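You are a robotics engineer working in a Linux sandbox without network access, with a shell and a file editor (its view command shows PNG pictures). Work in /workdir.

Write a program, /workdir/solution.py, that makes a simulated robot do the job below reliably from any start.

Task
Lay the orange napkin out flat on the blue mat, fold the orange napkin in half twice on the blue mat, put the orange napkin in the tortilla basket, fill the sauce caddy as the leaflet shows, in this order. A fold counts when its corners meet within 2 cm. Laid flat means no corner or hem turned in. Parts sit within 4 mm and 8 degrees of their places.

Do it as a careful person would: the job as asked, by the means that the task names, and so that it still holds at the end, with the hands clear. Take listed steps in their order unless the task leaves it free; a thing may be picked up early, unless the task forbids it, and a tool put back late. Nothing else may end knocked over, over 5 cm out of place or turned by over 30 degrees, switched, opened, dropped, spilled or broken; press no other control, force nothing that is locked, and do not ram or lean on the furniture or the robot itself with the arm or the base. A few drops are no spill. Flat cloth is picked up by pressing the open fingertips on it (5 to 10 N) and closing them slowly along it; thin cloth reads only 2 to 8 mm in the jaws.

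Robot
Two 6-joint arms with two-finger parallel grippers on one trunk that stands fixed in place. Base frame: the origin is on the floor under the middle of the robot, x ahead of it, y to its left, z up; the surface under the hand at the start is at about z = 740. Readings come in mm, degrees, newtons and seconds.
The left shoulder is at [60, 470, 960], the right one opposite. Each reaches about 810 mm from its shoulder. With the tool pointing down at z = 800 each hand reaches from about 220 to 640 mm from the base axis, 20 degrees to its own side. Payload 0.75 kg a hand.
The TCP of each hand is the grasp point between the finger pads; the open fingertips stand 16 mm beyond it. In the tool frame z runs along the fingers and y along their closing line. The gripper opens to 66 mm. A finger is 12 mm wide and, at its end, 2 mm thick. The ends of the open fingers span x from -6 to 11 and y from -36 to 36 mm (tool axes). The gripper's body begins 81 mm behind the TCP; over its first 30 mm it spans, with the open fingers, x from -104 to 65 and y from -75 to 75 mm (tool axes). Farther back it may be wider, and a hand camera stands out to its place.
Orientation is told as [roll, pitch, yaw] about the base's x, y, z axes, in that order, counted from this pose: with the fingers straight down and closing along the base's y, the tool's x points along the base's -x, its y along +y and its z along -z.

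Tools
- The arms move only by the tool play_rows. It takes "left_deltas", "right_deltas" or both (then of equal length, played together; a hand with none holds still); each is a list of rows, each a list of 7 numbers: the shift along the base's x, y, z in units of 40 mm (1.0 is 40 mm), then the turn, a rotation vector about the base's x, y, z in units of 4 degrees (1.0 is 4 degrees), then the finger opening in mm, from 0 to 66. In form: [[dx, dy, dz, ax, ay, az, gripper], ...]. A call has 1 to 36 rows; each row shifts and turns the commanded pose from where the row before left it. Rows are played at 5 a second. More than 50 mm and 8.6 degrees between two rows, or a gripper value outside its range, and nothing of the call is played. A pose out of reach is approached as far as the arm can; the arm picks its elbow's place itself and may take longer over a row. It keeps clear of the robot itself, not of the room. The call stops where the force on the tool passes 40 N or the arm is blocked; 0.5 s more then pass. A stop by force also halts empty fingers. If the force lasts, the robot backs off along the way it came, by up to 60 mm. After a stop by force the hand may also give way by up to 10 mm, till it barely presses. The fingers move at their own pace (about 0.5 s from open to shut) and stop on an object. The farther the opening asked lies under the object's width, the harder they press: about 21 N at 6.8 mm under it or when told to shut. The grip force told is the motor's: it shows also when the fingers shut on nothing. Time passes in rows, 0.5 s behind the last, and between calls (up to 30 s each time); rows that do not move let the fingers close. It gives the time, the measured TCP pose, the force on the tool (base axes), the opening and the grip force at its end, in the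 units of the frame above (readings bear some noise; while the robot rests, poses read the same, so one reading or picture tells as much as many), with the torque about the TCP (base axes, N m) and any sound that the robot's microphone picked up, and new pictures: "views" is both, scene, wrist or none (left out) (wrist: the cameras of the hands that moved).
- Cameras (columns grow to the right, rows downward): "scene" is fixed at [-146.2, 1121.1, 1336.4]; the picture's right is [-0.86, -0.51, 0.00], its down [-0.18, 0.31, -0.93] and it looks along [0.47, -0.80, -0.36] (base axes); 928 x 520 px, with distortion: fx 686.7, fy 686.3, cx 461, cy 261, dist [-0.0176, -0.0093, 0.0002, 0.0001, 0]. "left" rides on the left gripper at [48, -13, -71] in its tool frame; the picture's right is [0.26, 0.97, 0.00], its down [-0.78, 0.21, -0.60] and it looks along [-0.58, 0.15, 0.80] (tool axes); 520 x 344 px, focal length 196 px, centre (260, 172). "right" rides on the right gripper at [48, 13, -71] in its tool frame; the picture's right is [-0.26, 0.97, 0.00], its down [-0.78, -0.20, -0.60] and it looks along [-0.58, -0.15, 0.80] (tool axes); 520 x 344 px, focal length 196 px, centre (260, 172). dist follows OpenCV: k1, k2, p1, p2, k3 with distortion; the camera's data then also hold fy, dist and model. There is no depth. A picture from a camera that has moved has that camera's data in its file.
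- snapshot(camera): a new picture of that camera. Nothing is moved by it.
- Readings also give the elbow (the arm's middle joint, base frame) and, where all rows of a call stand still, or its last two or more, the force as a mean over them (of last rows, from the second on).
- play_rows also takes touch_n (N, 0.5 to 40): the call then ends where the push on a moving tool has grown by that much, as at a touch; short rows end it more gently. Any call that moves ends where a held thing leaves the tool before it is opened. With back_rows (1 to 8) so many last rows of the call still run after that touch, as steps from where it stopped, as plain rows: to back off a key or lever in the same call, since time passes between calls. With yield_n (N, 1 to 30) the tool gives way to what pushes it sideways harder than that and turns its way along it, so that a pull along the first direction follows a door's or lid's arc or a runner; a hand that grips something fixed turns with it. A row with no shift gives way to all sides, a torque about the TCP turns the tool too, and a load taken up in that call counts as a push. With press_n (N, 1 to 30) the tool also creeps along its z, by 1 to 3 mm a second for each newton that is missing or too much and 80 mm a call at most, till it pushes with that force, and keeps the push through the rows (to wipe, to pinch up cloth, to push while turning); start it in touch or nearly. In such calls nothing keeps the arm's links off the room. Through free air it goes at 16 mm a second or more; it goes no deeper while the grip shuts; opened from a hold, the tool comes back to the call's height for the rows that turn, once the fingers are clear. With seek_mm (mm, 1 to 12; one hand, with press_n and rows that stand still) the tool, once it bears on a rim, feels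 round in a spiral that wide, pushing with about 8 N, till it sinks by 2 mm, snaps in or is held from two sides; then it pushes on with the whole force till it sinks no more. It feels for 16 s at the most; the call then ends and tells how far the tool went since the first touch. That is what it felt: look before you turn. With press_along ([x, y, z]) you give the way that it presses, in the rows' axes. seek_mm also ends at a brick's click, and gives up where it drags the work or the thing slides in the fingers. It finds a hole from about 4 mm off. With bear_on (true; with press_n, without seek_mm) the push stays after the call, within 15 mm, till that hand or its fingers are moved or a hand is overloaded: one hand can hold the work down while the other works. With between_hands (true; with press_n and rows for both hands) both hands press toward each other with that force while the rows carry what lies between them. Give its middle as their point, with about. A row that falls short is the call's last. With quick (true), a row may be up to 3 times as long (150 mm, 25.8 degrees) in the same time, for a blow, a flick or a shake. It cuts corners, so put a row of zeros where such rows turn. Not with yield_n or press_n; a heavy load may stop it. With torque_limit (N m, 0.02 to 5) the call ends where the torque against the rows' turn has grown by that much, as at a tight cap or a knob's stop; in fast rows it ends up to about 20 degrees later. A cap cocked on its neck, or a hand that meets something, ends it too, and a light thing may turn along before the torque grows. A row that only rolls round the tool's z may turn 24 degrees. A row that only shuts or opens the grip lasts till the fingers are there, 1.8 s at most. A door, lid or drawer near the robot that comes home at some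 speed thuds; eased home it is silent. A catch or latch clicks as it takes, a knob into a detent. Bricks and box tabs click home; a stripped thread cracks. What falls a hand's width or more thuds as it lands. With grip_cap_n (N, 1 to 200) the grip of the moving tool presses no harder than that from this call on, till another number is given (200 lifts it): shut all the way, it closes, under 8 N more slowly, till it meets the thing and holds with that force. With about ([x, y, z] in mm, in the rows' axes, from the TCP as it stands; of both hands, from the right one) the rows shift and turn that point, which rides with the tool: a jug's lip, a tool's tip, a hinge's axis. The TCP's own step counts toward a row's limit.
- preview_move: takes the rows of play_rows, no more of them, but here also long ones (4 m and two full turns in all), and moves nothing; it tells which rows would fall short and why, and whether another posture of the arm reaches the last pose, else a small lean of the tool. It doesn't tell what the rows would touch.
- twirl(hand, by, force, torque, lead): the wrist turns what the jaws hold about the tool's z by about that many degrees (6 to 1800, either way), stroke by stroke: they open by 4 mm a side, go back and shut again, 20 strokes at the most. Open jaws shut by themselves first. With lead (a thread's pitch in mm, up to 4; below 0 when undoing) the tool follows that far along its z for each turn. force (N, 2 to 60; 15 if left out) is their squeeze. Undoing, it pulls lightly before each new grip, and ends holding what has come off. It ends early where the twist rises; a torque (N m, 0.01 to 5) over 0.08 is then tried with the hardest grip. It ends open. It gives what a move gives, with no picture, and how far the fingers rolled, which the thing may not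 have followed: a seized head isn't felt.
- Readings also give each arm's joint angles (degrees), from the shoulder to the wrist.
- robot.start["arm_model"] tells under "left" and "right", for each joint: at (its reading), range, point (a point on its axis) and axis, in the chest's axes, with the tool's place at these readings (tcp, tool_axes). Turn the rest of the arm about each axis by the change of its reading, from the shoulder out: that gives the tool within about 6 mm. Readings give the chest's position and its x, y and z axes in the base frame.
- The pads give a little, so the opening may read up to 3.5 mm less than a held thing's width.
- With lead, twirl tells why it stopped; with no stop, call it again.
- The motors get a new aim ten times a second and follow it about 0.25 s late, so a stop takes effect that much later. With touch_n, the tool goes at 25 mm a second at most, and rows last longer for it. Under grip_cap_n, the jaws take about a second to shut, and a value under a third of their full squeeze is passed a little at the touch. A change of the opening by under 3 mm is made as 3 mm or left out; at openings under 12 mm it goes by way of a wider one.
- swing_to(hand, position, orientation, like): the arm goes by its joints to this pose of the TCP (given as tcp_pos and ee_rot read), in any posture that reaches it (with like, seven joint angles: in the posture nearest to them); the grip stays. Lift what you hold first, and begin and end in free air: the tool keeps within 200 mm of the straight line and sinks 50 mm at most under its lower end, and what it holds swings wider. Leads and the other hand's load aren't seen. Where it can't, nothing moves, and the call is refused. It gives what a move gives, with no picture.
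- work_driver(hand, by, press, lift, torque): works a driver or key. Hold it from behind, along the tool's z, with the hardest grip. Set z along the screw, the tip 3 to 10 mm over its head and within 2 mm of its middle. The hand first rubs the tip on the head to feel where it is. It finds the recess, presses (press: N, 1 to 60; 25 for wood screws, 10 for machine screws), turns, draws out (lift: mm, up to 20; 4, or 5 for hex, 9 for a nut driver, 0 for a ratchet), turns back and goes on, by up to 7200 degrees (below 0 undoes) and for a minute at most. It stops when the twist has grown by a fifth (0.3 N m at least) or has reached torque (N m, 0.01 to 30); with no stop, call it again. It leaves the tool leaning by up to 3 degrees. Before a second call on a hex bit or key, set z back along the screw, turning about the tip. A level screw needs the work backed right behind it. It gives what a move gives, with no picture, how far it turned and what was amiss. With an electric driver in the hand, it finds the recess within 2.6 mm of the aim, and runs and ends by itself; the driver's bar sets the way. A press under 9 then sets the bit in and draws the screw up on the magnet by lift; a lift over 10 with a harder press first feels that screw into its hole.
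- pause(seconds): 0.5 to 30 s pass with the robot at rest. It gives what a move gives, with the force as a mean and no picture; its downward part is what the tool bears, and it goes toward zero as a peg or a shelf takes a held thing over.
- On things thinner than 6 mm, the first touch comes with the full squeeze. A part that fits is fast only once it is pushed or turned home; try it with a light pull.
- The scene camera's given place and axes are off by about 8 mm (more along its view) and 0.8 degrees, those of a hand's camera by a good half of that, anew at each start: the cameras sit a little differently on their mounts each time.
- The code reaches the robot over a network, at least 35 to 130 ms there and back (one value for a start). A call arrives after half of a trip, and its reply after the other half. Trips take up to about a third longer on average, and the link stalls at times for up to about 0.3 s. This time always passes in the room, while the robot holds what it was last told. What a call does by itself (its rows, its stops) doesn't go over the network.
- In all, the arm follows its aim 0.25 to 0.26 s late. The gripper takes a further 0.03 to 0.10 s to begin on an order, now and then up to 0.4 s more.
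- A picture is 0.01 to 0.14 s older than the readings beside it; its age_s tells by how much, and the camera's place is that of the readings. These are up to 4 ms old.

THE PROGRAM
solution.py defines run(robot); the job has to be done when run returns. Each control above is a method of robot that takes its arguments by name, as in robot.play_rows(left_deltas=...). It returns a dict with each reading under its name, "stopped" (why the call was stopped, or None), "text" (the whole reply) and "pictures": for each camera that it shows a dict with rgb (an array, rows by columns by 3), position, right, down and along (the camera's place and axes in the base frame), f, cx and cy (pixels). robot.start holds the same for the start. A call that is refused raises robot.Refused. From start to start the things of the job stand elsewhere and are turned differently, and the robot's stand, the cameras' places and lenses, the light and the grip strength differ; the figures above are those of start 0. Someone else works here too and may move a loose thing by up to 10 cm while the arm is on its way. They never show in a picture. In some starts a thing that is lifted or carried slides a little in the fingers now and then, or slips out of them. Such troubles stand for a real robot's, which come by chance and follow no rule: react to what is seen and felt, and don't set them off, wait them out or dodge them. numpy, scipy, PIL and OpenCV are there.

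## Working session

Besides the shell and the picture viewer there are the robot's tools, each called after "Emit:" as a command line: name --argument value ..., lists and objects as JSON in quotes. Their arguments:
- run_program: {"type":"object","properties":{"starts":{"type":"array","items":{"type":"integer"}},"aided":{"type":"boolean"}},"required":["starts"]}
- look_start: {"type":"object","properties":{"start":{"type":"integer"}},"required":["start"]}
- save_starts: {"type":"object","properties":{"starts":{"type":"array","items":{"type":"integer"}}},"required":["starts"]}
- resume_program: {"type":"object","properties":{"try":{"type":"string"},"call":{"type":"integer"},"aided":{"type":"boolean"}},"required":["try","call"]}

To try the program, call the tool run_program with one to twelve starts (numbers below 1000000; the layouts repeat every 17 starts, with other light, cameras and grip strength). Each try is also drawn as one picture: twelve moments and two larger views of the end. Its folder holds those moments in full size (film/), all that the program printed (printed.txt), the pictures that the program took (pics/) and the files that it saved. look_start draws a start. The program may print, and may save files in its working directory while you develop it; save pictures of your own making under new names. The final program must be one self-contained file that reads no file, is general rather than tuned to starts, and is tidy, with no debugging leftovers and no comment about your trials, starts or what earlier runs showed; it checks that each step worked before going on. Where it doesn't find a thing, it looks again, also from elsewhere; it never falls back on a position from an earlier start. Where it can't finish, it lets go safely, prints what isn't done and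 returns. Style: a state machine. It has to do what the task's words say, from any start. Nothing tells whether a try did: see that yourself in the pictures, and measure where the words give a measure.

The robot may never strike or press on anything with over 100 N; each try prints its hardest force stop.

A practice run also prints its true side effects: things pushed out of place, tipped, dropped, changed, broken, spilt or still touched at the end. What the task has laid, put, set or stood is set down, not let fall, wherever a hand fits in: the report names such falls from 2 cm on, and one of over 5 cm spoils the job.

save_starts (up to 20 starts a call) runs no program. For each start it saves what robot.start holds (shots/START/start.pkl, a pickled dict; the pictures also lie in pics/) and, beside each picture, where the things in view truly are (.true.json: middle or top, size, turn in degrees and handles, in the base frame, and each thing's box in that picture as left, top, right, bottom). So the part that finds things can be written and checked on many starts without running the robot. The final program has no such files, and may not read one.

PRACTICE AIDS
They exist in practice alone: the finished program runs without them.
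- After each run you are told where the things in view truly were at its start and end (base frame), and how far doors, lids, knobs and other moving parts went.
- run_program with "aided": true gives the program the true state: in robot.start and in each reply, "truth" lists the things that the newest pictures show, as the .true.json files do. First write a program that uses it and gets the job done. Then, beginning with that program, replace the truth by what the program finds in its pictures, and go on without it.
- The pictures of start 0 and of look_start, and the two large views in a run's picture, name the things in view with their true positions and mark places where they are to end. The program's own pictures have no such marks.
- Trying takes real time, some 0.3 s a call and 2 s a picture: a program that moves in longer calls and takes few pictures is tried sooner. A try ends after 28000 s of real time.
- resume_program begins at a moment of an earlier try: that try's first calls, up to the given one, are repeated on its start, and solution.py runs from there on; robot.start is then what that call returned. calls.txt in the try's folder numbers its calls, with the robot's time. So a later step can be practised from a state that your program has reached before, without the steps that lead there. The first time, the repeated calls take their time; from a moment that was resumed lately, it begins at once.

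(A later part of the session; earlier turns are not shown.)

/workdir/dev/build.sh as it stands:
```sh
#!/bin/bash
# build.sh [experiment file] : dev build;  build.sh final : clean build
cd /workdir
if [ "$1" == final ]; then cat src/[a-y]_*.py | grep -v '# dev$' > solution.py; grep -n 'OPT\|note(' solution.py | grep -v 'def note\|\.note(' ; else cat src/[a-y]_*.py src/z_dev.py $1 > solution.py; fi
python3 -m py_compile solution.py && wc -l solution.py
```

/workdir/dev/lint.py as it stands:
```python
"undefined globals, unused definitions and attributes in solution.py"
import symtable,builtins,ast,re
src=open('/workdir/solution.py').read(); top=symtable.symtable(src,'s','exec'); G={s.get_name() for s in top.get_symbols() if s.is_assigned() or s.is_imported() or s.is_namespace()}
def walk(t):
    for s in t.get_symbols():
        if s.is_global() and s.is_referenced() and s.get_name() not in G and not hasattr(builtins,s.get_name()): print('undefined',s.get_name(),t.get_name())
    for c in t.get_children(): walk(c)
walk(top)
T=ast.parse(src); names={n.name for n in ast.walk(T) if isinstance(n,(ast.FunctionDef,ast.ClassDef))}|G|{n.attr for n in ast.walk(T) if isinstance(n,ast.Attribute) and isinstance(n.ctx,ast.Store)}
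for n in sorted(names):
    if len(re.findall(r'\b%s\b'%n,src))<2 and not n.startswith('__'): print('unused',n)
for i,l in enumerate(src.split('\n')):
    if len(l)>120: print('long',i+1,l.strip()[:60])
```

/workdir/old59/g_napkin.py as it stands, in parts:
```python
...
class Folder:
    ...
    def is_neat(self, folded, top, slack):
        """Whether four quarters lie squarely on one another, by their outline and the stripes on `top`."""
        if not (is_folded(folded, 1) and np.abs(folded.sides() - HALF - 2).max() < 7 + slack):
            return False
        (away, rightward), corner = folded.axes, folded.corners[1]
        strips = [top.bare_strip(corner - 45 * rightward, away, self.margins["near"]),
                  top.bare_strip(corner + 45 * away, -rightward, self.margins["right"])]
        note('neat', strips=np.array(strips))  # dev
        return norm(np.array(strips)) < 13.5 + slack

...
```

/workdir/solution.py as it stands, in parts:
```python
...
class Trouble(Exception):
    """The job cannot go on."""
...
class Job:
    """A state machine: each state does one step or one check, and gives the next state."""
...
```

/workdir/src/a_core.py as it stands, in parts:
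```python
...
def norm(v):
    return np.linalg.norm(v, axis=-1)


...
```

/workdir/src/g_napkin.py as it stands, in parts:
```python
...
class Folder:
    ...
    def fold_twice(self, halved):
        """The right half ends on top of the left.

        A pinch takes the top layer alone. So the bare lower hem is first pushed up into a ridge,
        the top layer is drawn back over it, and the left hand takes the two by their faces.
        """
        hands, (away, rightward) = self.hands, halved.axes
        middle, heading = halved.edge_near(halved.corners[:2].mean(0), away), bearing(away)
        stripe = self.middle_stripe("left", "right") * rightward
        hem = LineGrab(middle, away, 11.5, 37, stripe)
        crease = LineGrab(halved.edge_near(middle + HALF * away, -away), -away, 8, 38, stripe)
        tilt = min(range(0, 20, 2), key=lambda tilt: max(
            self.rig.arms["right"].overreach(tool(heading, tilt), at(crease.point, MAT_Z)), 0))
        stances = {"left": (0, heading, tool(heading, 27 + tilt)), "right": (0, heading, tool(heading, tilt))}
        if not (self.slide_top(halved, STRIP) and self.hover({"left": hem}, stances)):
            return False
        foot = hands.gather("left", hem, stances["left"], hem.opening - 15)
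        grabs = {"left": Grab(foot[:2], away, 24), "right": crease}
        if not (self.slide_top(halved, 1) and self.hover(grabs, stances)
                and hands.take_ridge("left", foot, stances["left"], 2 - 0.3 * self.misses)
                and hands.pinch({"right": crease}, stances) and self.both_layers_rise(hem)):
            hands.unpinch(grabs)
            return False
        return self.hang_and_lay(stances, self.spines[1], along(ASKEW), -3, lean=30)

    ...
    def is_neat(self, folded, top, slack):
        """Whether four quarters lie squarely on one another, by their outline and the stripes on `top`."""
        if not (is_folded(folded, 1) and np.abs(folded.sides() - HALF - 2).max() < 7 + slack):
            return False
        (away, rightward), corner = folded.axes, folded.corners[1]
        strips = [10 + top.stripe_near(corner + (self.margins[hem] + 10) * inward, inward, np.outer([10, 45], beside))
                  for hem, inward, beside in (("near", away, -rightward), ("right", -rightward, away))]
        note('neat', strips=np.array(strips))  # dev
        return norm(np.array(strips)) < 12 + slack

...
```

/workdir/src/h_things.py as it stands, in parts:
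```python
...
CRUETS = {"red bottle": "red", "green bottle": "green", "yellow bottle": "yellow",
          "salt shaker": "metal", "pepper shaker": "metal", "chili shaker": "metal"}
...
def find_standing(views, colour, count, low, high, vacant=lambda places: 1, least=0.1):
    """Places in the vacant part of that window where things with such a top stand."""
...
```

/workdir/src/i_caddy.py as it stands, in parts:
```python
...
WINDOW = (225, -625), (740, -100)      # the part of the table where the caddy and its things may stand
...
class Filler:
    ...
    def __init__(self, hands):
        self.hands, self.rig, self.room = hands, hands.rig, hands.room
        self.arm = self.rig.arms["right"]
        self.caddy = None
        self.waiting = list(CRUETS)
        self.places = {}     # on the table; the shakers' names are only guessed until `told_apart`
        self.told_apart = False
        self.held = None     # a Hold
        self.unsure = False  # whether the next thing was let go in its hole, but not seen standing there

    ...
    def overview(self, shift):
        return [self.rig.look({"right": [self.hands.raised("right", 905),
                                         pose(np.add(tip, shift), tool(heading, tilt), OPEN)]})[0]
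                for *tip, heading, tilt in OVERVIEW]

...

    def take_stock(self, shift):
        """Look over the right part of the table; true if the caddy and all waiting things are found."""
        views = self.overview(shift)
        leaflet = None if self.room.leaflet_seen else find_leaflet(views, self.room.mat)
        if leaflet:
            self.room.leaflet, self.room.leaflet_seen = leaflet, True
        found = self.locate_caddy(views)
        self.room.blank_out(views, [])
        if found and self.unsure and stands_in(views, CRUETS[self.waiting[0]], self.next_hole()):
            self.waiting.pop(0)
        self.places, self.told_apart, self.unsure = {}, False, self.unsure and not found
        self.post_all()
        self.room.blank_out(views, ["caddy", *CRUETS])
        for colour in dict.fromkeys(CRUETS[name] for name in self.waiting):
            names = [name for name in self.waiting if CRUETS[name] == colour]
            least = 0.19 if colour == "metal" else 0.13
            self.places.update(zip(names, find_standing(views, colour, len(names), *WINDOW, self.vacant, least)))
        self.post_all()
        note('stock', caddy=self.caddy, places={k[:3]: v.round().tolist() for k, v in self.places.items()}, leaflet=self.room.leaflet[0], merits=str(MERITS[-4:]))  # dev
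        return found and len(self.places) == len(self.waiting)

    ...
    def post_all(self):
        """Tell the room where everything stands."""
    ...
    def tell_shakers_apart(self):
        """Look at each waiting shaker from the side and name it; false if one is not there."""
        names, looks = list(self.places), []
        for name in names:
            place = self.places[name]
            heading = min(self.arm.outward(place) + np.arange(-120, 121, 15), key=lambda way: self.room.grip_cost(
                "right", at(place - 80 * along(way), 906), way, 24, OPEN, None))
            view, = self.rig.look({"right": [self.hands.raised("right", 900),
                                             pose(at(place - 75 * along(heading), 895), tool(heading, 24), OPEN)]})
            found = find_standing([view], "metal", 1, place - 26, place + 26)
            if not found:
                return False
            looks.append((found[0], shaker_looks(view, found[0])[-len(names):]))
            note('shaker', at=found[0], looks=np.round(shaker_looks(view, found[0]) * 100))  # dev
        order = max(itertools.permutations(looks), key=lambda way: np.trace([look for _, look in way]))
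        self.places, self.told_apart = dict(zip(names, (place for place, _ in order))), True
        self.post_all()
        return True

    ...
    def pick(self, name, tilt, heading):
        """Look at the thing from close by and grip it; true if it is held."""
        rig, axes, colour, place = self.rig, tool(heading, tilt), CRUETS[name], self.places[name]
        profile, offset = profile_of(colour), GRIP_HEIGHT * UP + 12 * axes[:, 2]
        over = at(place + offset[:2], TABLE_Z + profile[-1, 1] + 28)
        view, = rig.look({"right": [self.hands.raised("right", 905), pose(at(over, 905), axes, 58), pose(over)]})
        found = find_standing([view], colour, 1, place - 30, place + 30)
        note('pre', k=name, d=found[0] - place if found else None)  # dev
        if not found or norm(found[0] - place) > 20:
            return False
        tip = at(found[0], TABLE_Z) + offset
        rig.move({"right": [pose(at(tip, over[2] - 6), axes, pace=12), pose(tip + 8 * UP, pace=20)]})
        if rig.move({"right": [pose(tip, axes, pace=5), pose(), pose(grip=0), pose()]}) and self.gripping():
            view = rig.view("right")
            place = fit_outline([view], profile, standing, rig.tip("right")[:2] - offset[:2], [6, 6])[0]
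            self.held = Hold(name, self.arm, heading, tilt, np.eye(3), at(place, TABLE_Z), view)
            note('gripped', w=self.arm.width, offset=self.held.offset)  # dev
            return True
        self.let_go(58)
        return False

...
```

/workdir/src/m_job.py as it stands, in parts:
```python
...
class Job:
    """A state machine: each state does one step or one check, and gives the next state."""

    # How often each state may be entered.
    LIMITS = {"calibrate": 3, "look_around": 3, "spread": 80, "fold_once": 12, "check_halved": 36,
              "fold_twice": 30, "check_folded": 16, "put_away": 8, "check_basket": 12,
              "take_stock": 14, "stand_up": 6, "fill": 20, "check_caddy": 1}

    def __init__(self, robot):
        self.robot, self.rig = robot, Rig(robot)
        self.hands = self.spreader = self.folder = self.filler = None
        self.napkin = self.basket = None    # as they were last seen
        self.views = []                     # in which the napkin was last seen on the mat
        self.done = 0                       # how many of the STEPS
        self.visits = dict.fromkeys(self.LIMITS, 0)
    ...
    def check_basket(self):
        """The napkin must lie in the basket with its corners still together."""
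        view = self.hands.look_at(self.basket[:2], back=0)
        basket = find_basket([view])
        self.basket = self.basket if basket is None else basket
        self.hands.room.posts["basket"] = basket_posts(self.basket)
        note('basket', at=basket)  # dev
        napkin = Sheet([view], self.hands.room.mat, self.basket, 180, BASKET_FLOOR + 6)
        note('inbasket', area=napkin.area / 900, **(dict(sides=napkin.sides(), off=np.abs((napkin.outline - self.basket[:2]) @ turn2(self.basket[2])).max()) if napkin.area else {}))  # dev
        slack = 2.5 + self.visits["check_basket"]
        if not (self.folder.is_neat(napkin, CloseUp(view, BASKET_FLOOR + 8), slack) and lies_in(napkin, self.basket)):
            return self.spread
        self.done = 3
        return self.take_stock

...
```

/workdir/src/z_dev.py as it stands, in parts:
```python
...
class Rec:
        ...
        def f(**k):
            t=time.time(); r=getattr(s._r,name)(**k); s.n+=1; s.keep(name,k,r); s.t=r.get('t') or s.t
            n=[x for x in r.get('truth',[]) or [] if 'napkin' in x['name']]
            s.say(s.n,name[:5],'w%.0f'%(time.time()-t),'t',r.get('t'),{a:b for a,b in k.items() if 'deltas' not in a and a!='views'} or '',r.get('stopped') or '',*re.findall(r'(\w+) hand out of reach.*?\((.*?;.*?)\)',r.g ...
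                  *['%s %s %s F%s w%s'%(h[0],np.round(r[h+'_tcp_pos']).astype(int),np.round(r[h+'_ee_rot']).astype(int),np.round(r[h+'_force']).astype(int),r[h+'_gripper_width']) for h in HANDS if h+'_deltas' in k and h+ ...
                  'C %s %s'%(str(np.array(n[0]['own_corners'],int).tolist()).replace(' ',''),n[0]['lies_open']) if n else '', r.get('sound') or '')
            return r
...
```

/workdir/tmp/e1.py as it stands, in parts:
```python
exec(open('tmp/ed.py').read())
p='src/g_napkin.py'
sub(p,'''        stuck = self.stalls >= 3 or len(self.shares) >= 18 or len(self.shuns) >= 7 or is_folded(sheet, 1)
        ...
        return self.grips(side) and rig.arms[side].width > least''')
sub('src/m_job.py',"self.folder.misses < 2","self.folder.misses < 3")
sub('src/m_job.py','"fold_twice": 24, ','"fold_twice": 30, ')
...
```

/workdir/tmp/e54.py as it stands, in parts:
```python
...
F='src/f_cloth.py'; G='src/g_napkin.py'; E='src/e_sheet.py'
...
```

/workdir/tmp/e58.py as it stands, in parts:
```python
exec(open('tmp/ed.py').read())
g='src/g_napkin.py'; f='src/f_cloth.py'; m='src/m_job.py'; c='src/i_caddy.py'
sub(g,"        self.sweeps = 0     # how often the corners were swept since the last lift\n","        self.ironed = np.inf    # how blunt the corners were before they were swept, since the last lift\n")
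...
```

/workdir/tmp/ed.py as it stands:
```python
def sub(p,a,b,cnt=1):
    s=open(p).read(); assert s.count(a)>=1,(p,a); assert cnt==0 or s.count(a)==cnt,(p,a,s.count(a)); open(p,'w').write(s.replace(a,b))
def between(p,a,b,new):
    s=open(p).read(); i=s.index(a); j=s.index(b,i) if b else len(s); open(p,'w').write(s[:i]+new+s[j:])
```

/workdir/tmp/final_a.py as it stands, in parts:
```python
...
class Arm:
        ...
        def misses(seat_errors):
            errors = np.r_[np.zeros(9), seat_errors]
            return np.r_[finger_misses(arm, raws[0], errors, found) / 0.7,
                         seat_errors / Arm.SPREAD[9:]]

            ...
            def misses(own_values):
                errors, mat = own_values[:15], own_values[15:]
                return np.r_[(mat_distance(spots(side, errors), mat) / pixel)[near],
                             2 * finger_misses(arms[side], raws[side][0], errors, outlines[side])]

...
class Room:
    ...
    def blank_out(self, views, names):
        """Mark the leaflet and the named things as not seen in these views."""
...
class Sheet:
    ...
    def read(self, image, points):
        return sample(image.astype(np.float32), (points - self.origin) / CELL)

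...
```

View /workdir/tmp/a.png

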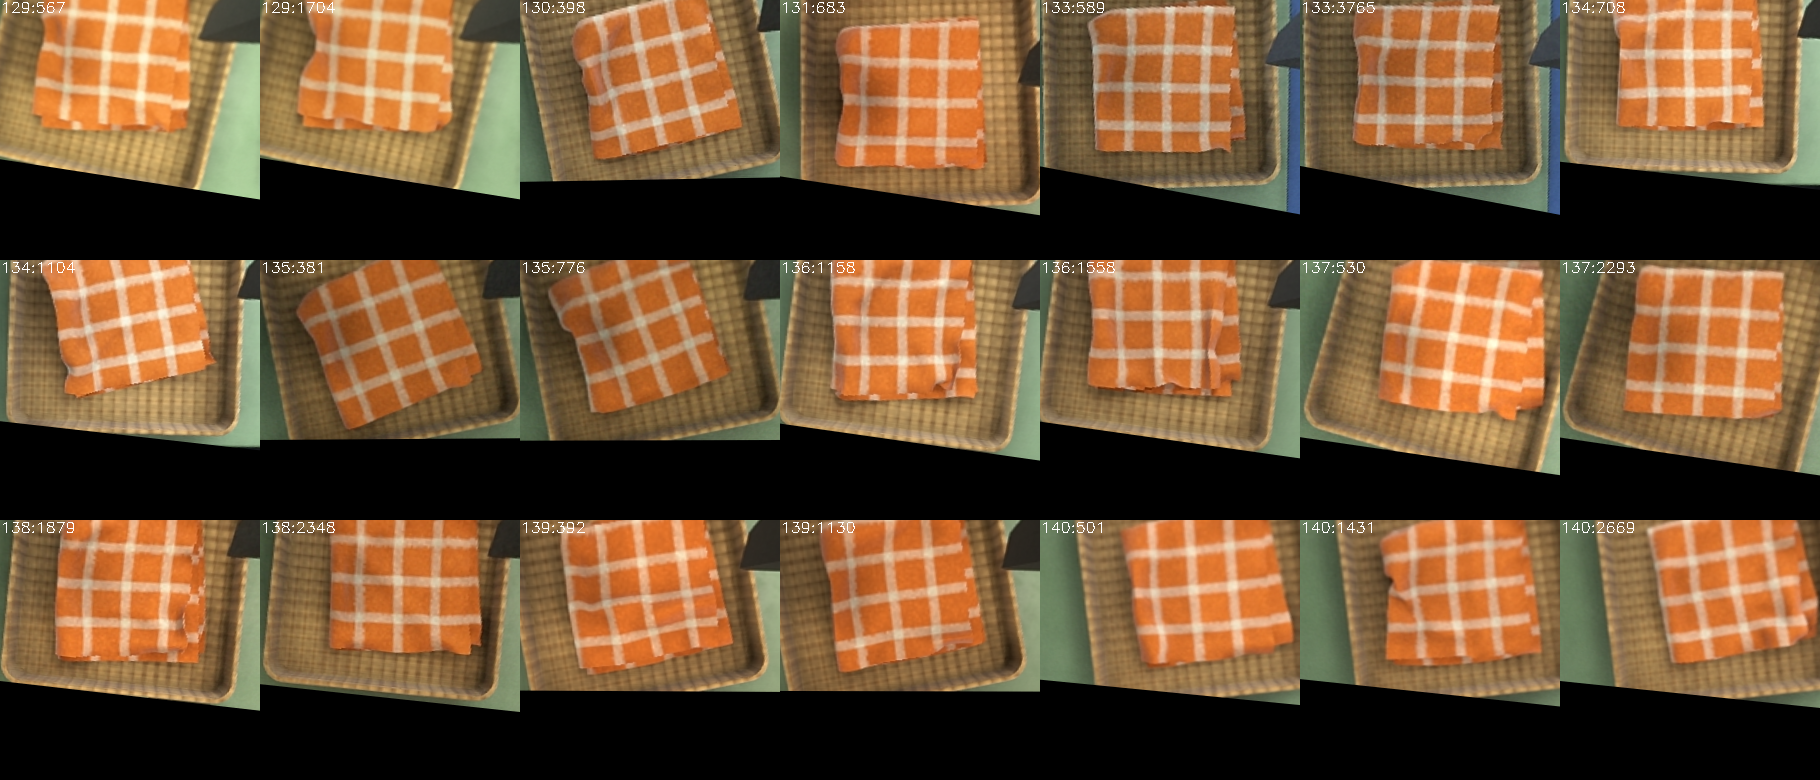

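View /workdir/tmp/b.png

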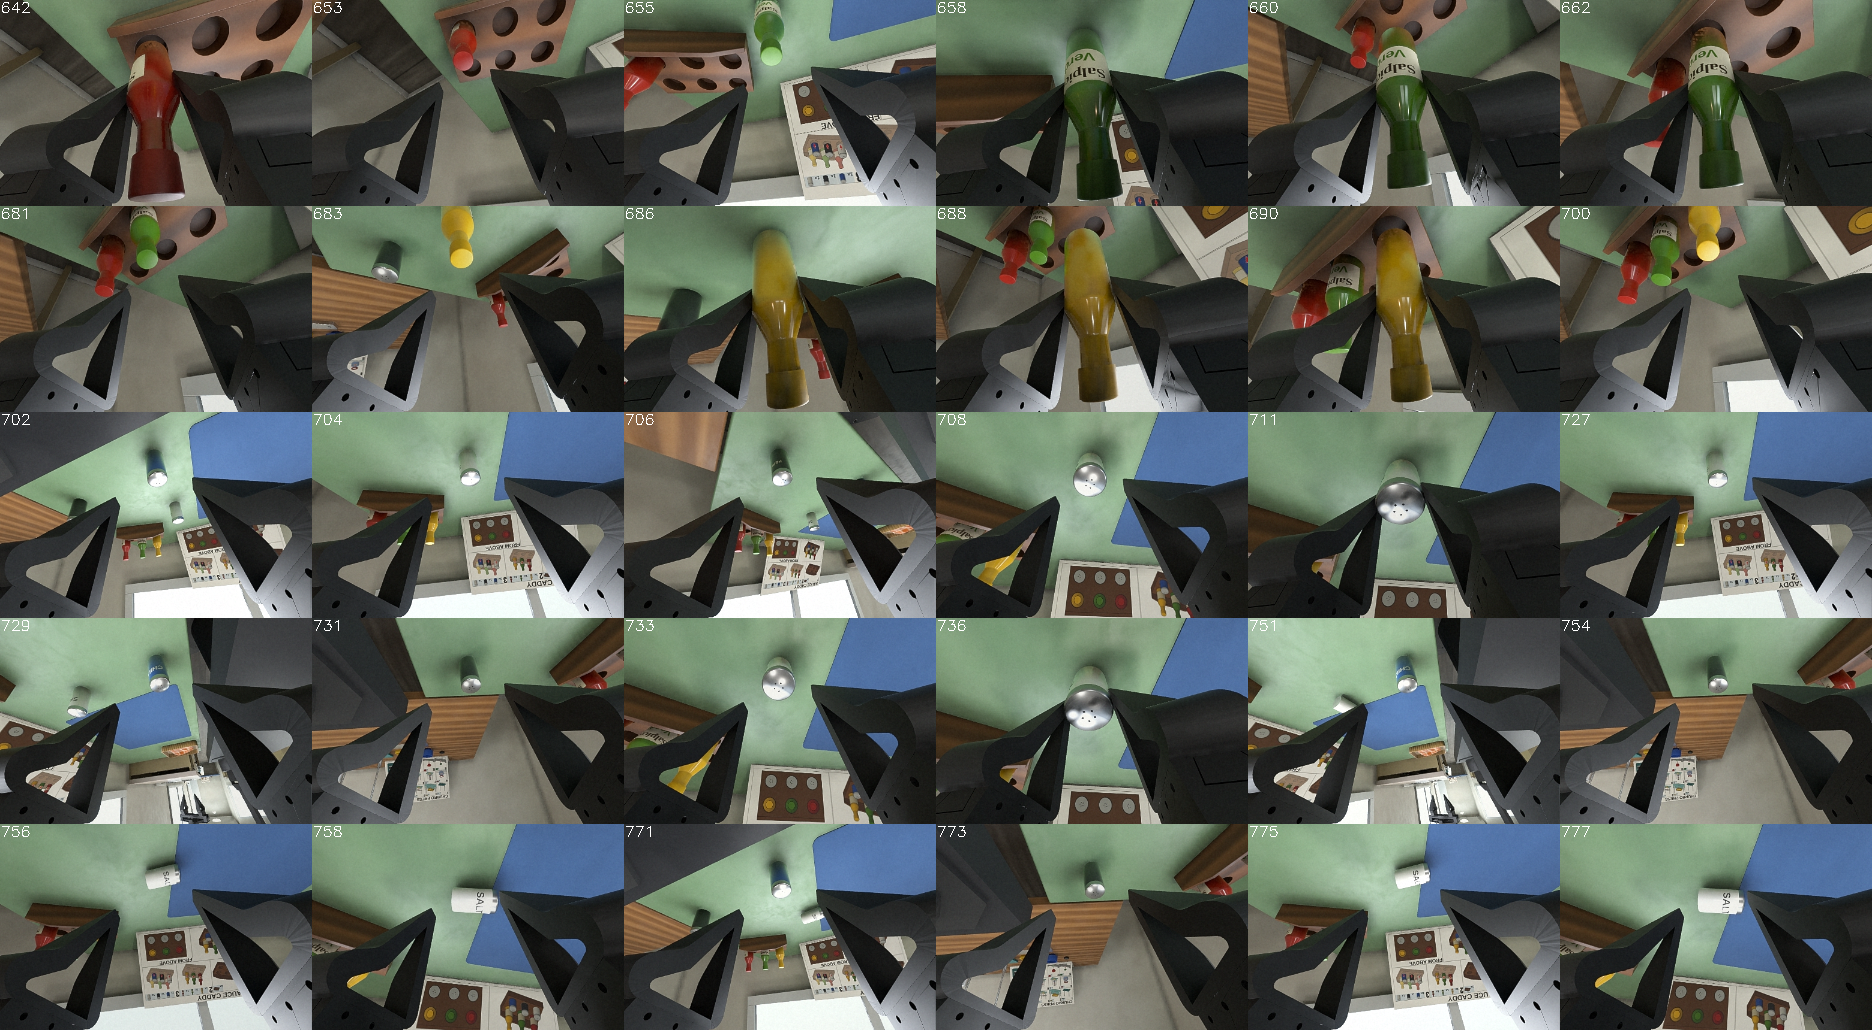

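```bash
cd /workdir && mkdir -p old60 && cp src/*.py old60/ && python3 - <<'E'
exec(open('tmp/ed.py').read())
p='src/g_napkin.py'
sub(p,"lean=30)","lean=20)")
sub(p,"return norm(np.array(strips)) < 12 + slack","return norm(np.array(strips)) < 13.5 + slack")
p='src/m_job.py'
sub(p,'slack = 2.5 + self.visits["check_basket"]','slack = 4.5 + self.visits["check_basket"]')
sub(p,'"spread": 80','"spread": 130')
sub(p,'"take_stock": 14','"take_stock": 16')
p='src/i_caddy.py'
sub(p,'''        self.held = None     # a Hold
''','''        self.misses = []     # places where a close look showed nothing standing
        self.held = None     # a Hold
''')
sub(p,'''            self.places.update(zip(names, find_standing(views, colour, len(names), *WINDOW, self.vacant, least)))
''','''            places = find_standing(views, colour, len(names), *WINDOW, self.vacant, least)
            self.places.update(zip(names, itertools.filterfalse(self.belied, places)))
''')
sub(p,'''    def take_stock(self, shift):''','''    def belied(self, place):
        """What seems to stand from afar, but twice did not from close by, lies on its side."""
        return sum(norm(place - miss) < 45 for miss in self.misses) >= 2

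    def take_stock(self, shift):''')
sub(p,'''            if not found:
                return False
            looks.append''','''            if not found:
                self.misses.append(place)
                return False
            looks.append''')
sub(p,'''        if not found or norm(found[0] - place) > 20:
            return False''','''        if not found or norm(found[0] - place) > 20:
            self.misses.append(place)
            return False''')
sub(p,'''        views = self.overview(shift)
        self.post_all()
        self.room.blank_out(views, ["caddy", *CRUETS])
        for name in [''','''        views, self.misses = self.overview(shift), []
        self.post_all()
        self.room.blank_out(views, ["caddy", *CRUETS])
        for name in [''')
E
grep -n "def find_standing" -A32 src/h_things.py; grep -n "def find_lying" -A34 src/h_things.py; cat dev/smoke2.py | head -12
```

```text
223:def find_standing(views, colour, count, low, high, vacant=lambda places: 1, least=0.1):
224-    """Places in the vacant part of that window where things with such a top stand."""
225-    places = plane(low, high, 0)[::2, ::2, :2]
226-    score, found = likeness(views, colour, places) * vacant(places), []
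227-    while len(found) < count + 2 and score.max() > 0.2:
228-        place = places[np.unravel_index(score.argmax(), score.shape)]
229-        place, fit = fit_outline(views, profile_of(colour), standing, place, [7, 7])
230-        found.append((fit * score.max(), place))
231-        score[norm(places - place) < 34] = 0
232-    if count == 3 or high[0] - low[0] > 100: MERITS.append([round(100 * m) for m, _ in found])  # dev
233-    return [place for merit, place in sorted(found, key=lambda entry: -entry[0])[:count] if merit > least]
234-
235-
236-def stands_in(views, colour, hole):
237-    return likeness(views, colour, plane(hole - 10, hole + 11, 0)[..., :2], SEAT_Z).max() > 0.3
238-
239-
240-def find_lying(views, colour, mat, low, high, vacant):
241-    """The place of a thing with such a top that lies on its side in that window, or None."""
242-    profile, grid = profile_of(colour), plane(np.subtract(low, 90), np.add(high, 90), TABLE_Z + 22)
243-    sums = np.zeros((3,) + grid.shape[:2], np.float32)
244-    for view in views:
245-        pixels = view.project(grid)
246-        paint, top = sample(painted(view, colour), pixels), colours(balanced(view), pixels)
247-        bare = np.where(mat_distance(grid[..., :2], mat) < 5, is_mat(top), False) | is_table(top)
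248-        sums += view.sees(pixels) * np.array([paint, bare * (1 - paint), np.ones_like(paint)])
249-    paint, bare = sums[:2] / (sums[2] + 0.1)
250-    wanted = vacant(grid[..., :2]) * np.all((grid[..., :2] >= low) & (grid[..., :2] <= high), -1)
251-    steps, found = CELL * np.arange(-43, 44), []
252-    for angle in range(0, 360, 10):
253-        height, side = np.moveaxis(np.dstack(np.meshgrid(steps, steps)) @ turn2(angle) + [WAIST, 0], -1, 0)
254-        beyond = np.abs(side) - np.interp(height, profile[:, 1], profile[:, 0], left=-99, right=-99)
255-        parts = ((paint, (beyond < 0) & (height > 0.8 * profile[-1, 1])), (1 - bare, beyond < -2),
240:def find_lying(views, colour, mat, low, high, vacant):
241-    """The place of a thing with such a top that lies on its side in that window, or None."""
242-    profile, grid = profile_of(colour), plane(np.subtract(low, 90), np.add(high, 90), TABLE_Z + 22)
243-    sums = np.zeros((3,) + grid.shape[:2], np.float32)
244-    for view in views:
245-        pixels = view.project(grid)
246-        paint, top = sample(painted(view, colour), pixels), colours(balanced(view), pixels)
247-        bare = np.where(mat_distance(grid[..., :2], mat) < 5, is_mat(top), False) | is_table(top)
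248-        sums += view.sees(pixels) * np.array([paint, bare * (1 - paint), np.ones_like(paint)])
249-    paint, bare = sums[:2] / (sums[2] + 0.1)
250-    wanted = vacant(grid[..., :2]) * np.all((grid[..., :2] >= low) & (grid[..., :2] <= high), -1)
251-    steps, found = CELL * np.arange(-43, 44), []
252-    for angle in range(0, 360, 10):
253-        height, side = np.moveaxis(np.dstack(np.meshgrid(steps, steps)) @ turn2(angle) + [WAIST, 0], -1, 0)
254-        beyond = np.abs(side) - np.interp(height, profile[:, 1], profile[:, 0], left=-99, right=-99)
255-        parts = ((paint, (beyond < 0) & (height > 0.8 * profile[-1, 1])), (1 - bare, beyond < -2),
256-                 *((bare, (np.abs(beyond - 9) < 5) & (way * side > 0)) for way in (-1, 1)))
257-        score = wanted * np.prod([cv2.filter2D(image, -1, np.float32(part / part.sum()))
258-                                  for image, part in parts], 0)
259-        best = np.unravel_index(score.argmax(), score.shape)
260-        found.append((score[best], *grid[best][:2], angle))
261-    note('lying', best=np.array(max(found)) * [100, 1, 1, 1])  # dev
262-    if max(found)[0] < 0.17:
263-        return None
264-    return fit_outline(views, profile, lying, max(found)[1:], [6, 6, 12])[0]
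265-
266-
267-def skin(profile, toward):
268-    """Rows of points, from the foot up, on the side of an upright thing that faces that way."""
269-    heights = np.arange(6, profile[-1, 1], 1.5)
270-    radii, ways = np.interp(heights, profile[:, 1], profile[:, 0]), along(toward + np.arange(-45, 46, 7.5)).T
271-    return np.dstack([radii[:, None, None] * ways, np.repeat(heights[:, None], len(ways), 1)])
272-
273-
274-def markings(view, points):
"the caddy on a stand-in robot, with the finders replaced by the truth"
exec(open('/workdir/dev/fake.py').read())
def dev_drop(f): return False
fs,fo=find_standing,fit_outline
for num in map(int,sys.argv[1:]):
    T=truth(num); r=Run(f'026_start{20+(num-20)%17}') if (num-20)%17<12 else None
    job=fake(num,r.mat); f=job.filler; REC._r.least=35; job.st='fill'
    k=[k for m,k in r.marks if k['name']=='state' and k['to']=='spread'][0]; j=thaw(k['_job']); f.caddy=j.filler.caddy; f.room.leaflet=j.hands.room.leaflet
    f.places={n:np.array([t for k,t in T.items() if n.split()[0] in k and n.split()[1] in k and 'centre' in t][0]['centre'][:2]) for n in CRUETS}; [f.room.posts.pop(k) for k in list(f.room.posts) if k!='basket']; f.post_all()
    find_standing=lambda v,c,n,a,b,*x:[(np.array(a)+b)/2]; fit_caddy=lambda v,g,e:(g,999); stands_in=lambda *a:True; f.told_apart=True
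    fit_outline=lambda v,p,fr,x,*a,**k:(np.array(x),1)
    for dropdir in(0,100,200,290):
```

```bash
cd /workdir && dev/build.sh final && python3 dev/lint.py && cp solution.py tmp/final_b.py && python3 - <<'E'
import runpy,numpy as np,types
G=runpy.run_path('/workdir/solution.py'); F=G['Filler']; f=F.__new__(F); f.misses=[]
P=[np.array([450.,-250]),np.array([300.,-300])]; import itertools
print(list(itertools.filterfalse(f.belied,P))); f.misses=[P[0]+5,P[0]-8]; print(list(itertools.filterfalse(f.belied,P)))
E
cat >> solution.py <<'E'


import time


class Timed:
    """Practice only: makes the job give up once the wall clock has run out."""

    def __init__(self, robot):
        self.robot, self.start, self.Refused = robot, robot.start, robot.Refused
        self.end, self.snapshot = time.time() + 58 * 60, robot.snapshot
        self.t = 0

    def play_rows(self, **options):
        if self.end and (time.time() > self.end or self.t > 1060):
            self.end = None
            raise Trouble("the practice time is over")
        reply = self.robot.play_rows(**options)
        self.t = reply["t"]
        return reply


def run(robot):
    Job(Timed(robot)).run()
E
python3 -m py_compile solution.py; grep -o "robot\.[a-zA-Z_]*" tmp/final_b.py | sort | uniq -c; grep "^[0-9]* play_ w" runs/061_start126/dev.txt | head -3 | cut -c1-40
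```

```text
2657 solution.py
[array([ 450., -250.]), array([ 300., -300.])]
[array([ 300., -300.])]
      2 robot.Refused
      1 robot.play_rows
      1 robot.snapshot
      2 robot.start
1 play_ w2 t 2.4   l [334 145 972] [  0 
4 play_ w2 t 4.8   l [400 137 907] [  0 
7 play_ w2 t 7.1   l [398 114 896] [  0 
```

```bash
cd /workdir && sed -i 's/58 \* 60/65 * 60/; s/self.t > 1060/self.t > 1120/' solution.py && python3 -m py_compile solution.py && tail -22 solution.py | grep -n "65 \*\|1120"
```

```text
9:        self.end, self.snapshot = time.time() + 65 * 60, robot.snapshot
13:        if self.end and (time.time() > self.end or self.t > 1120):
```

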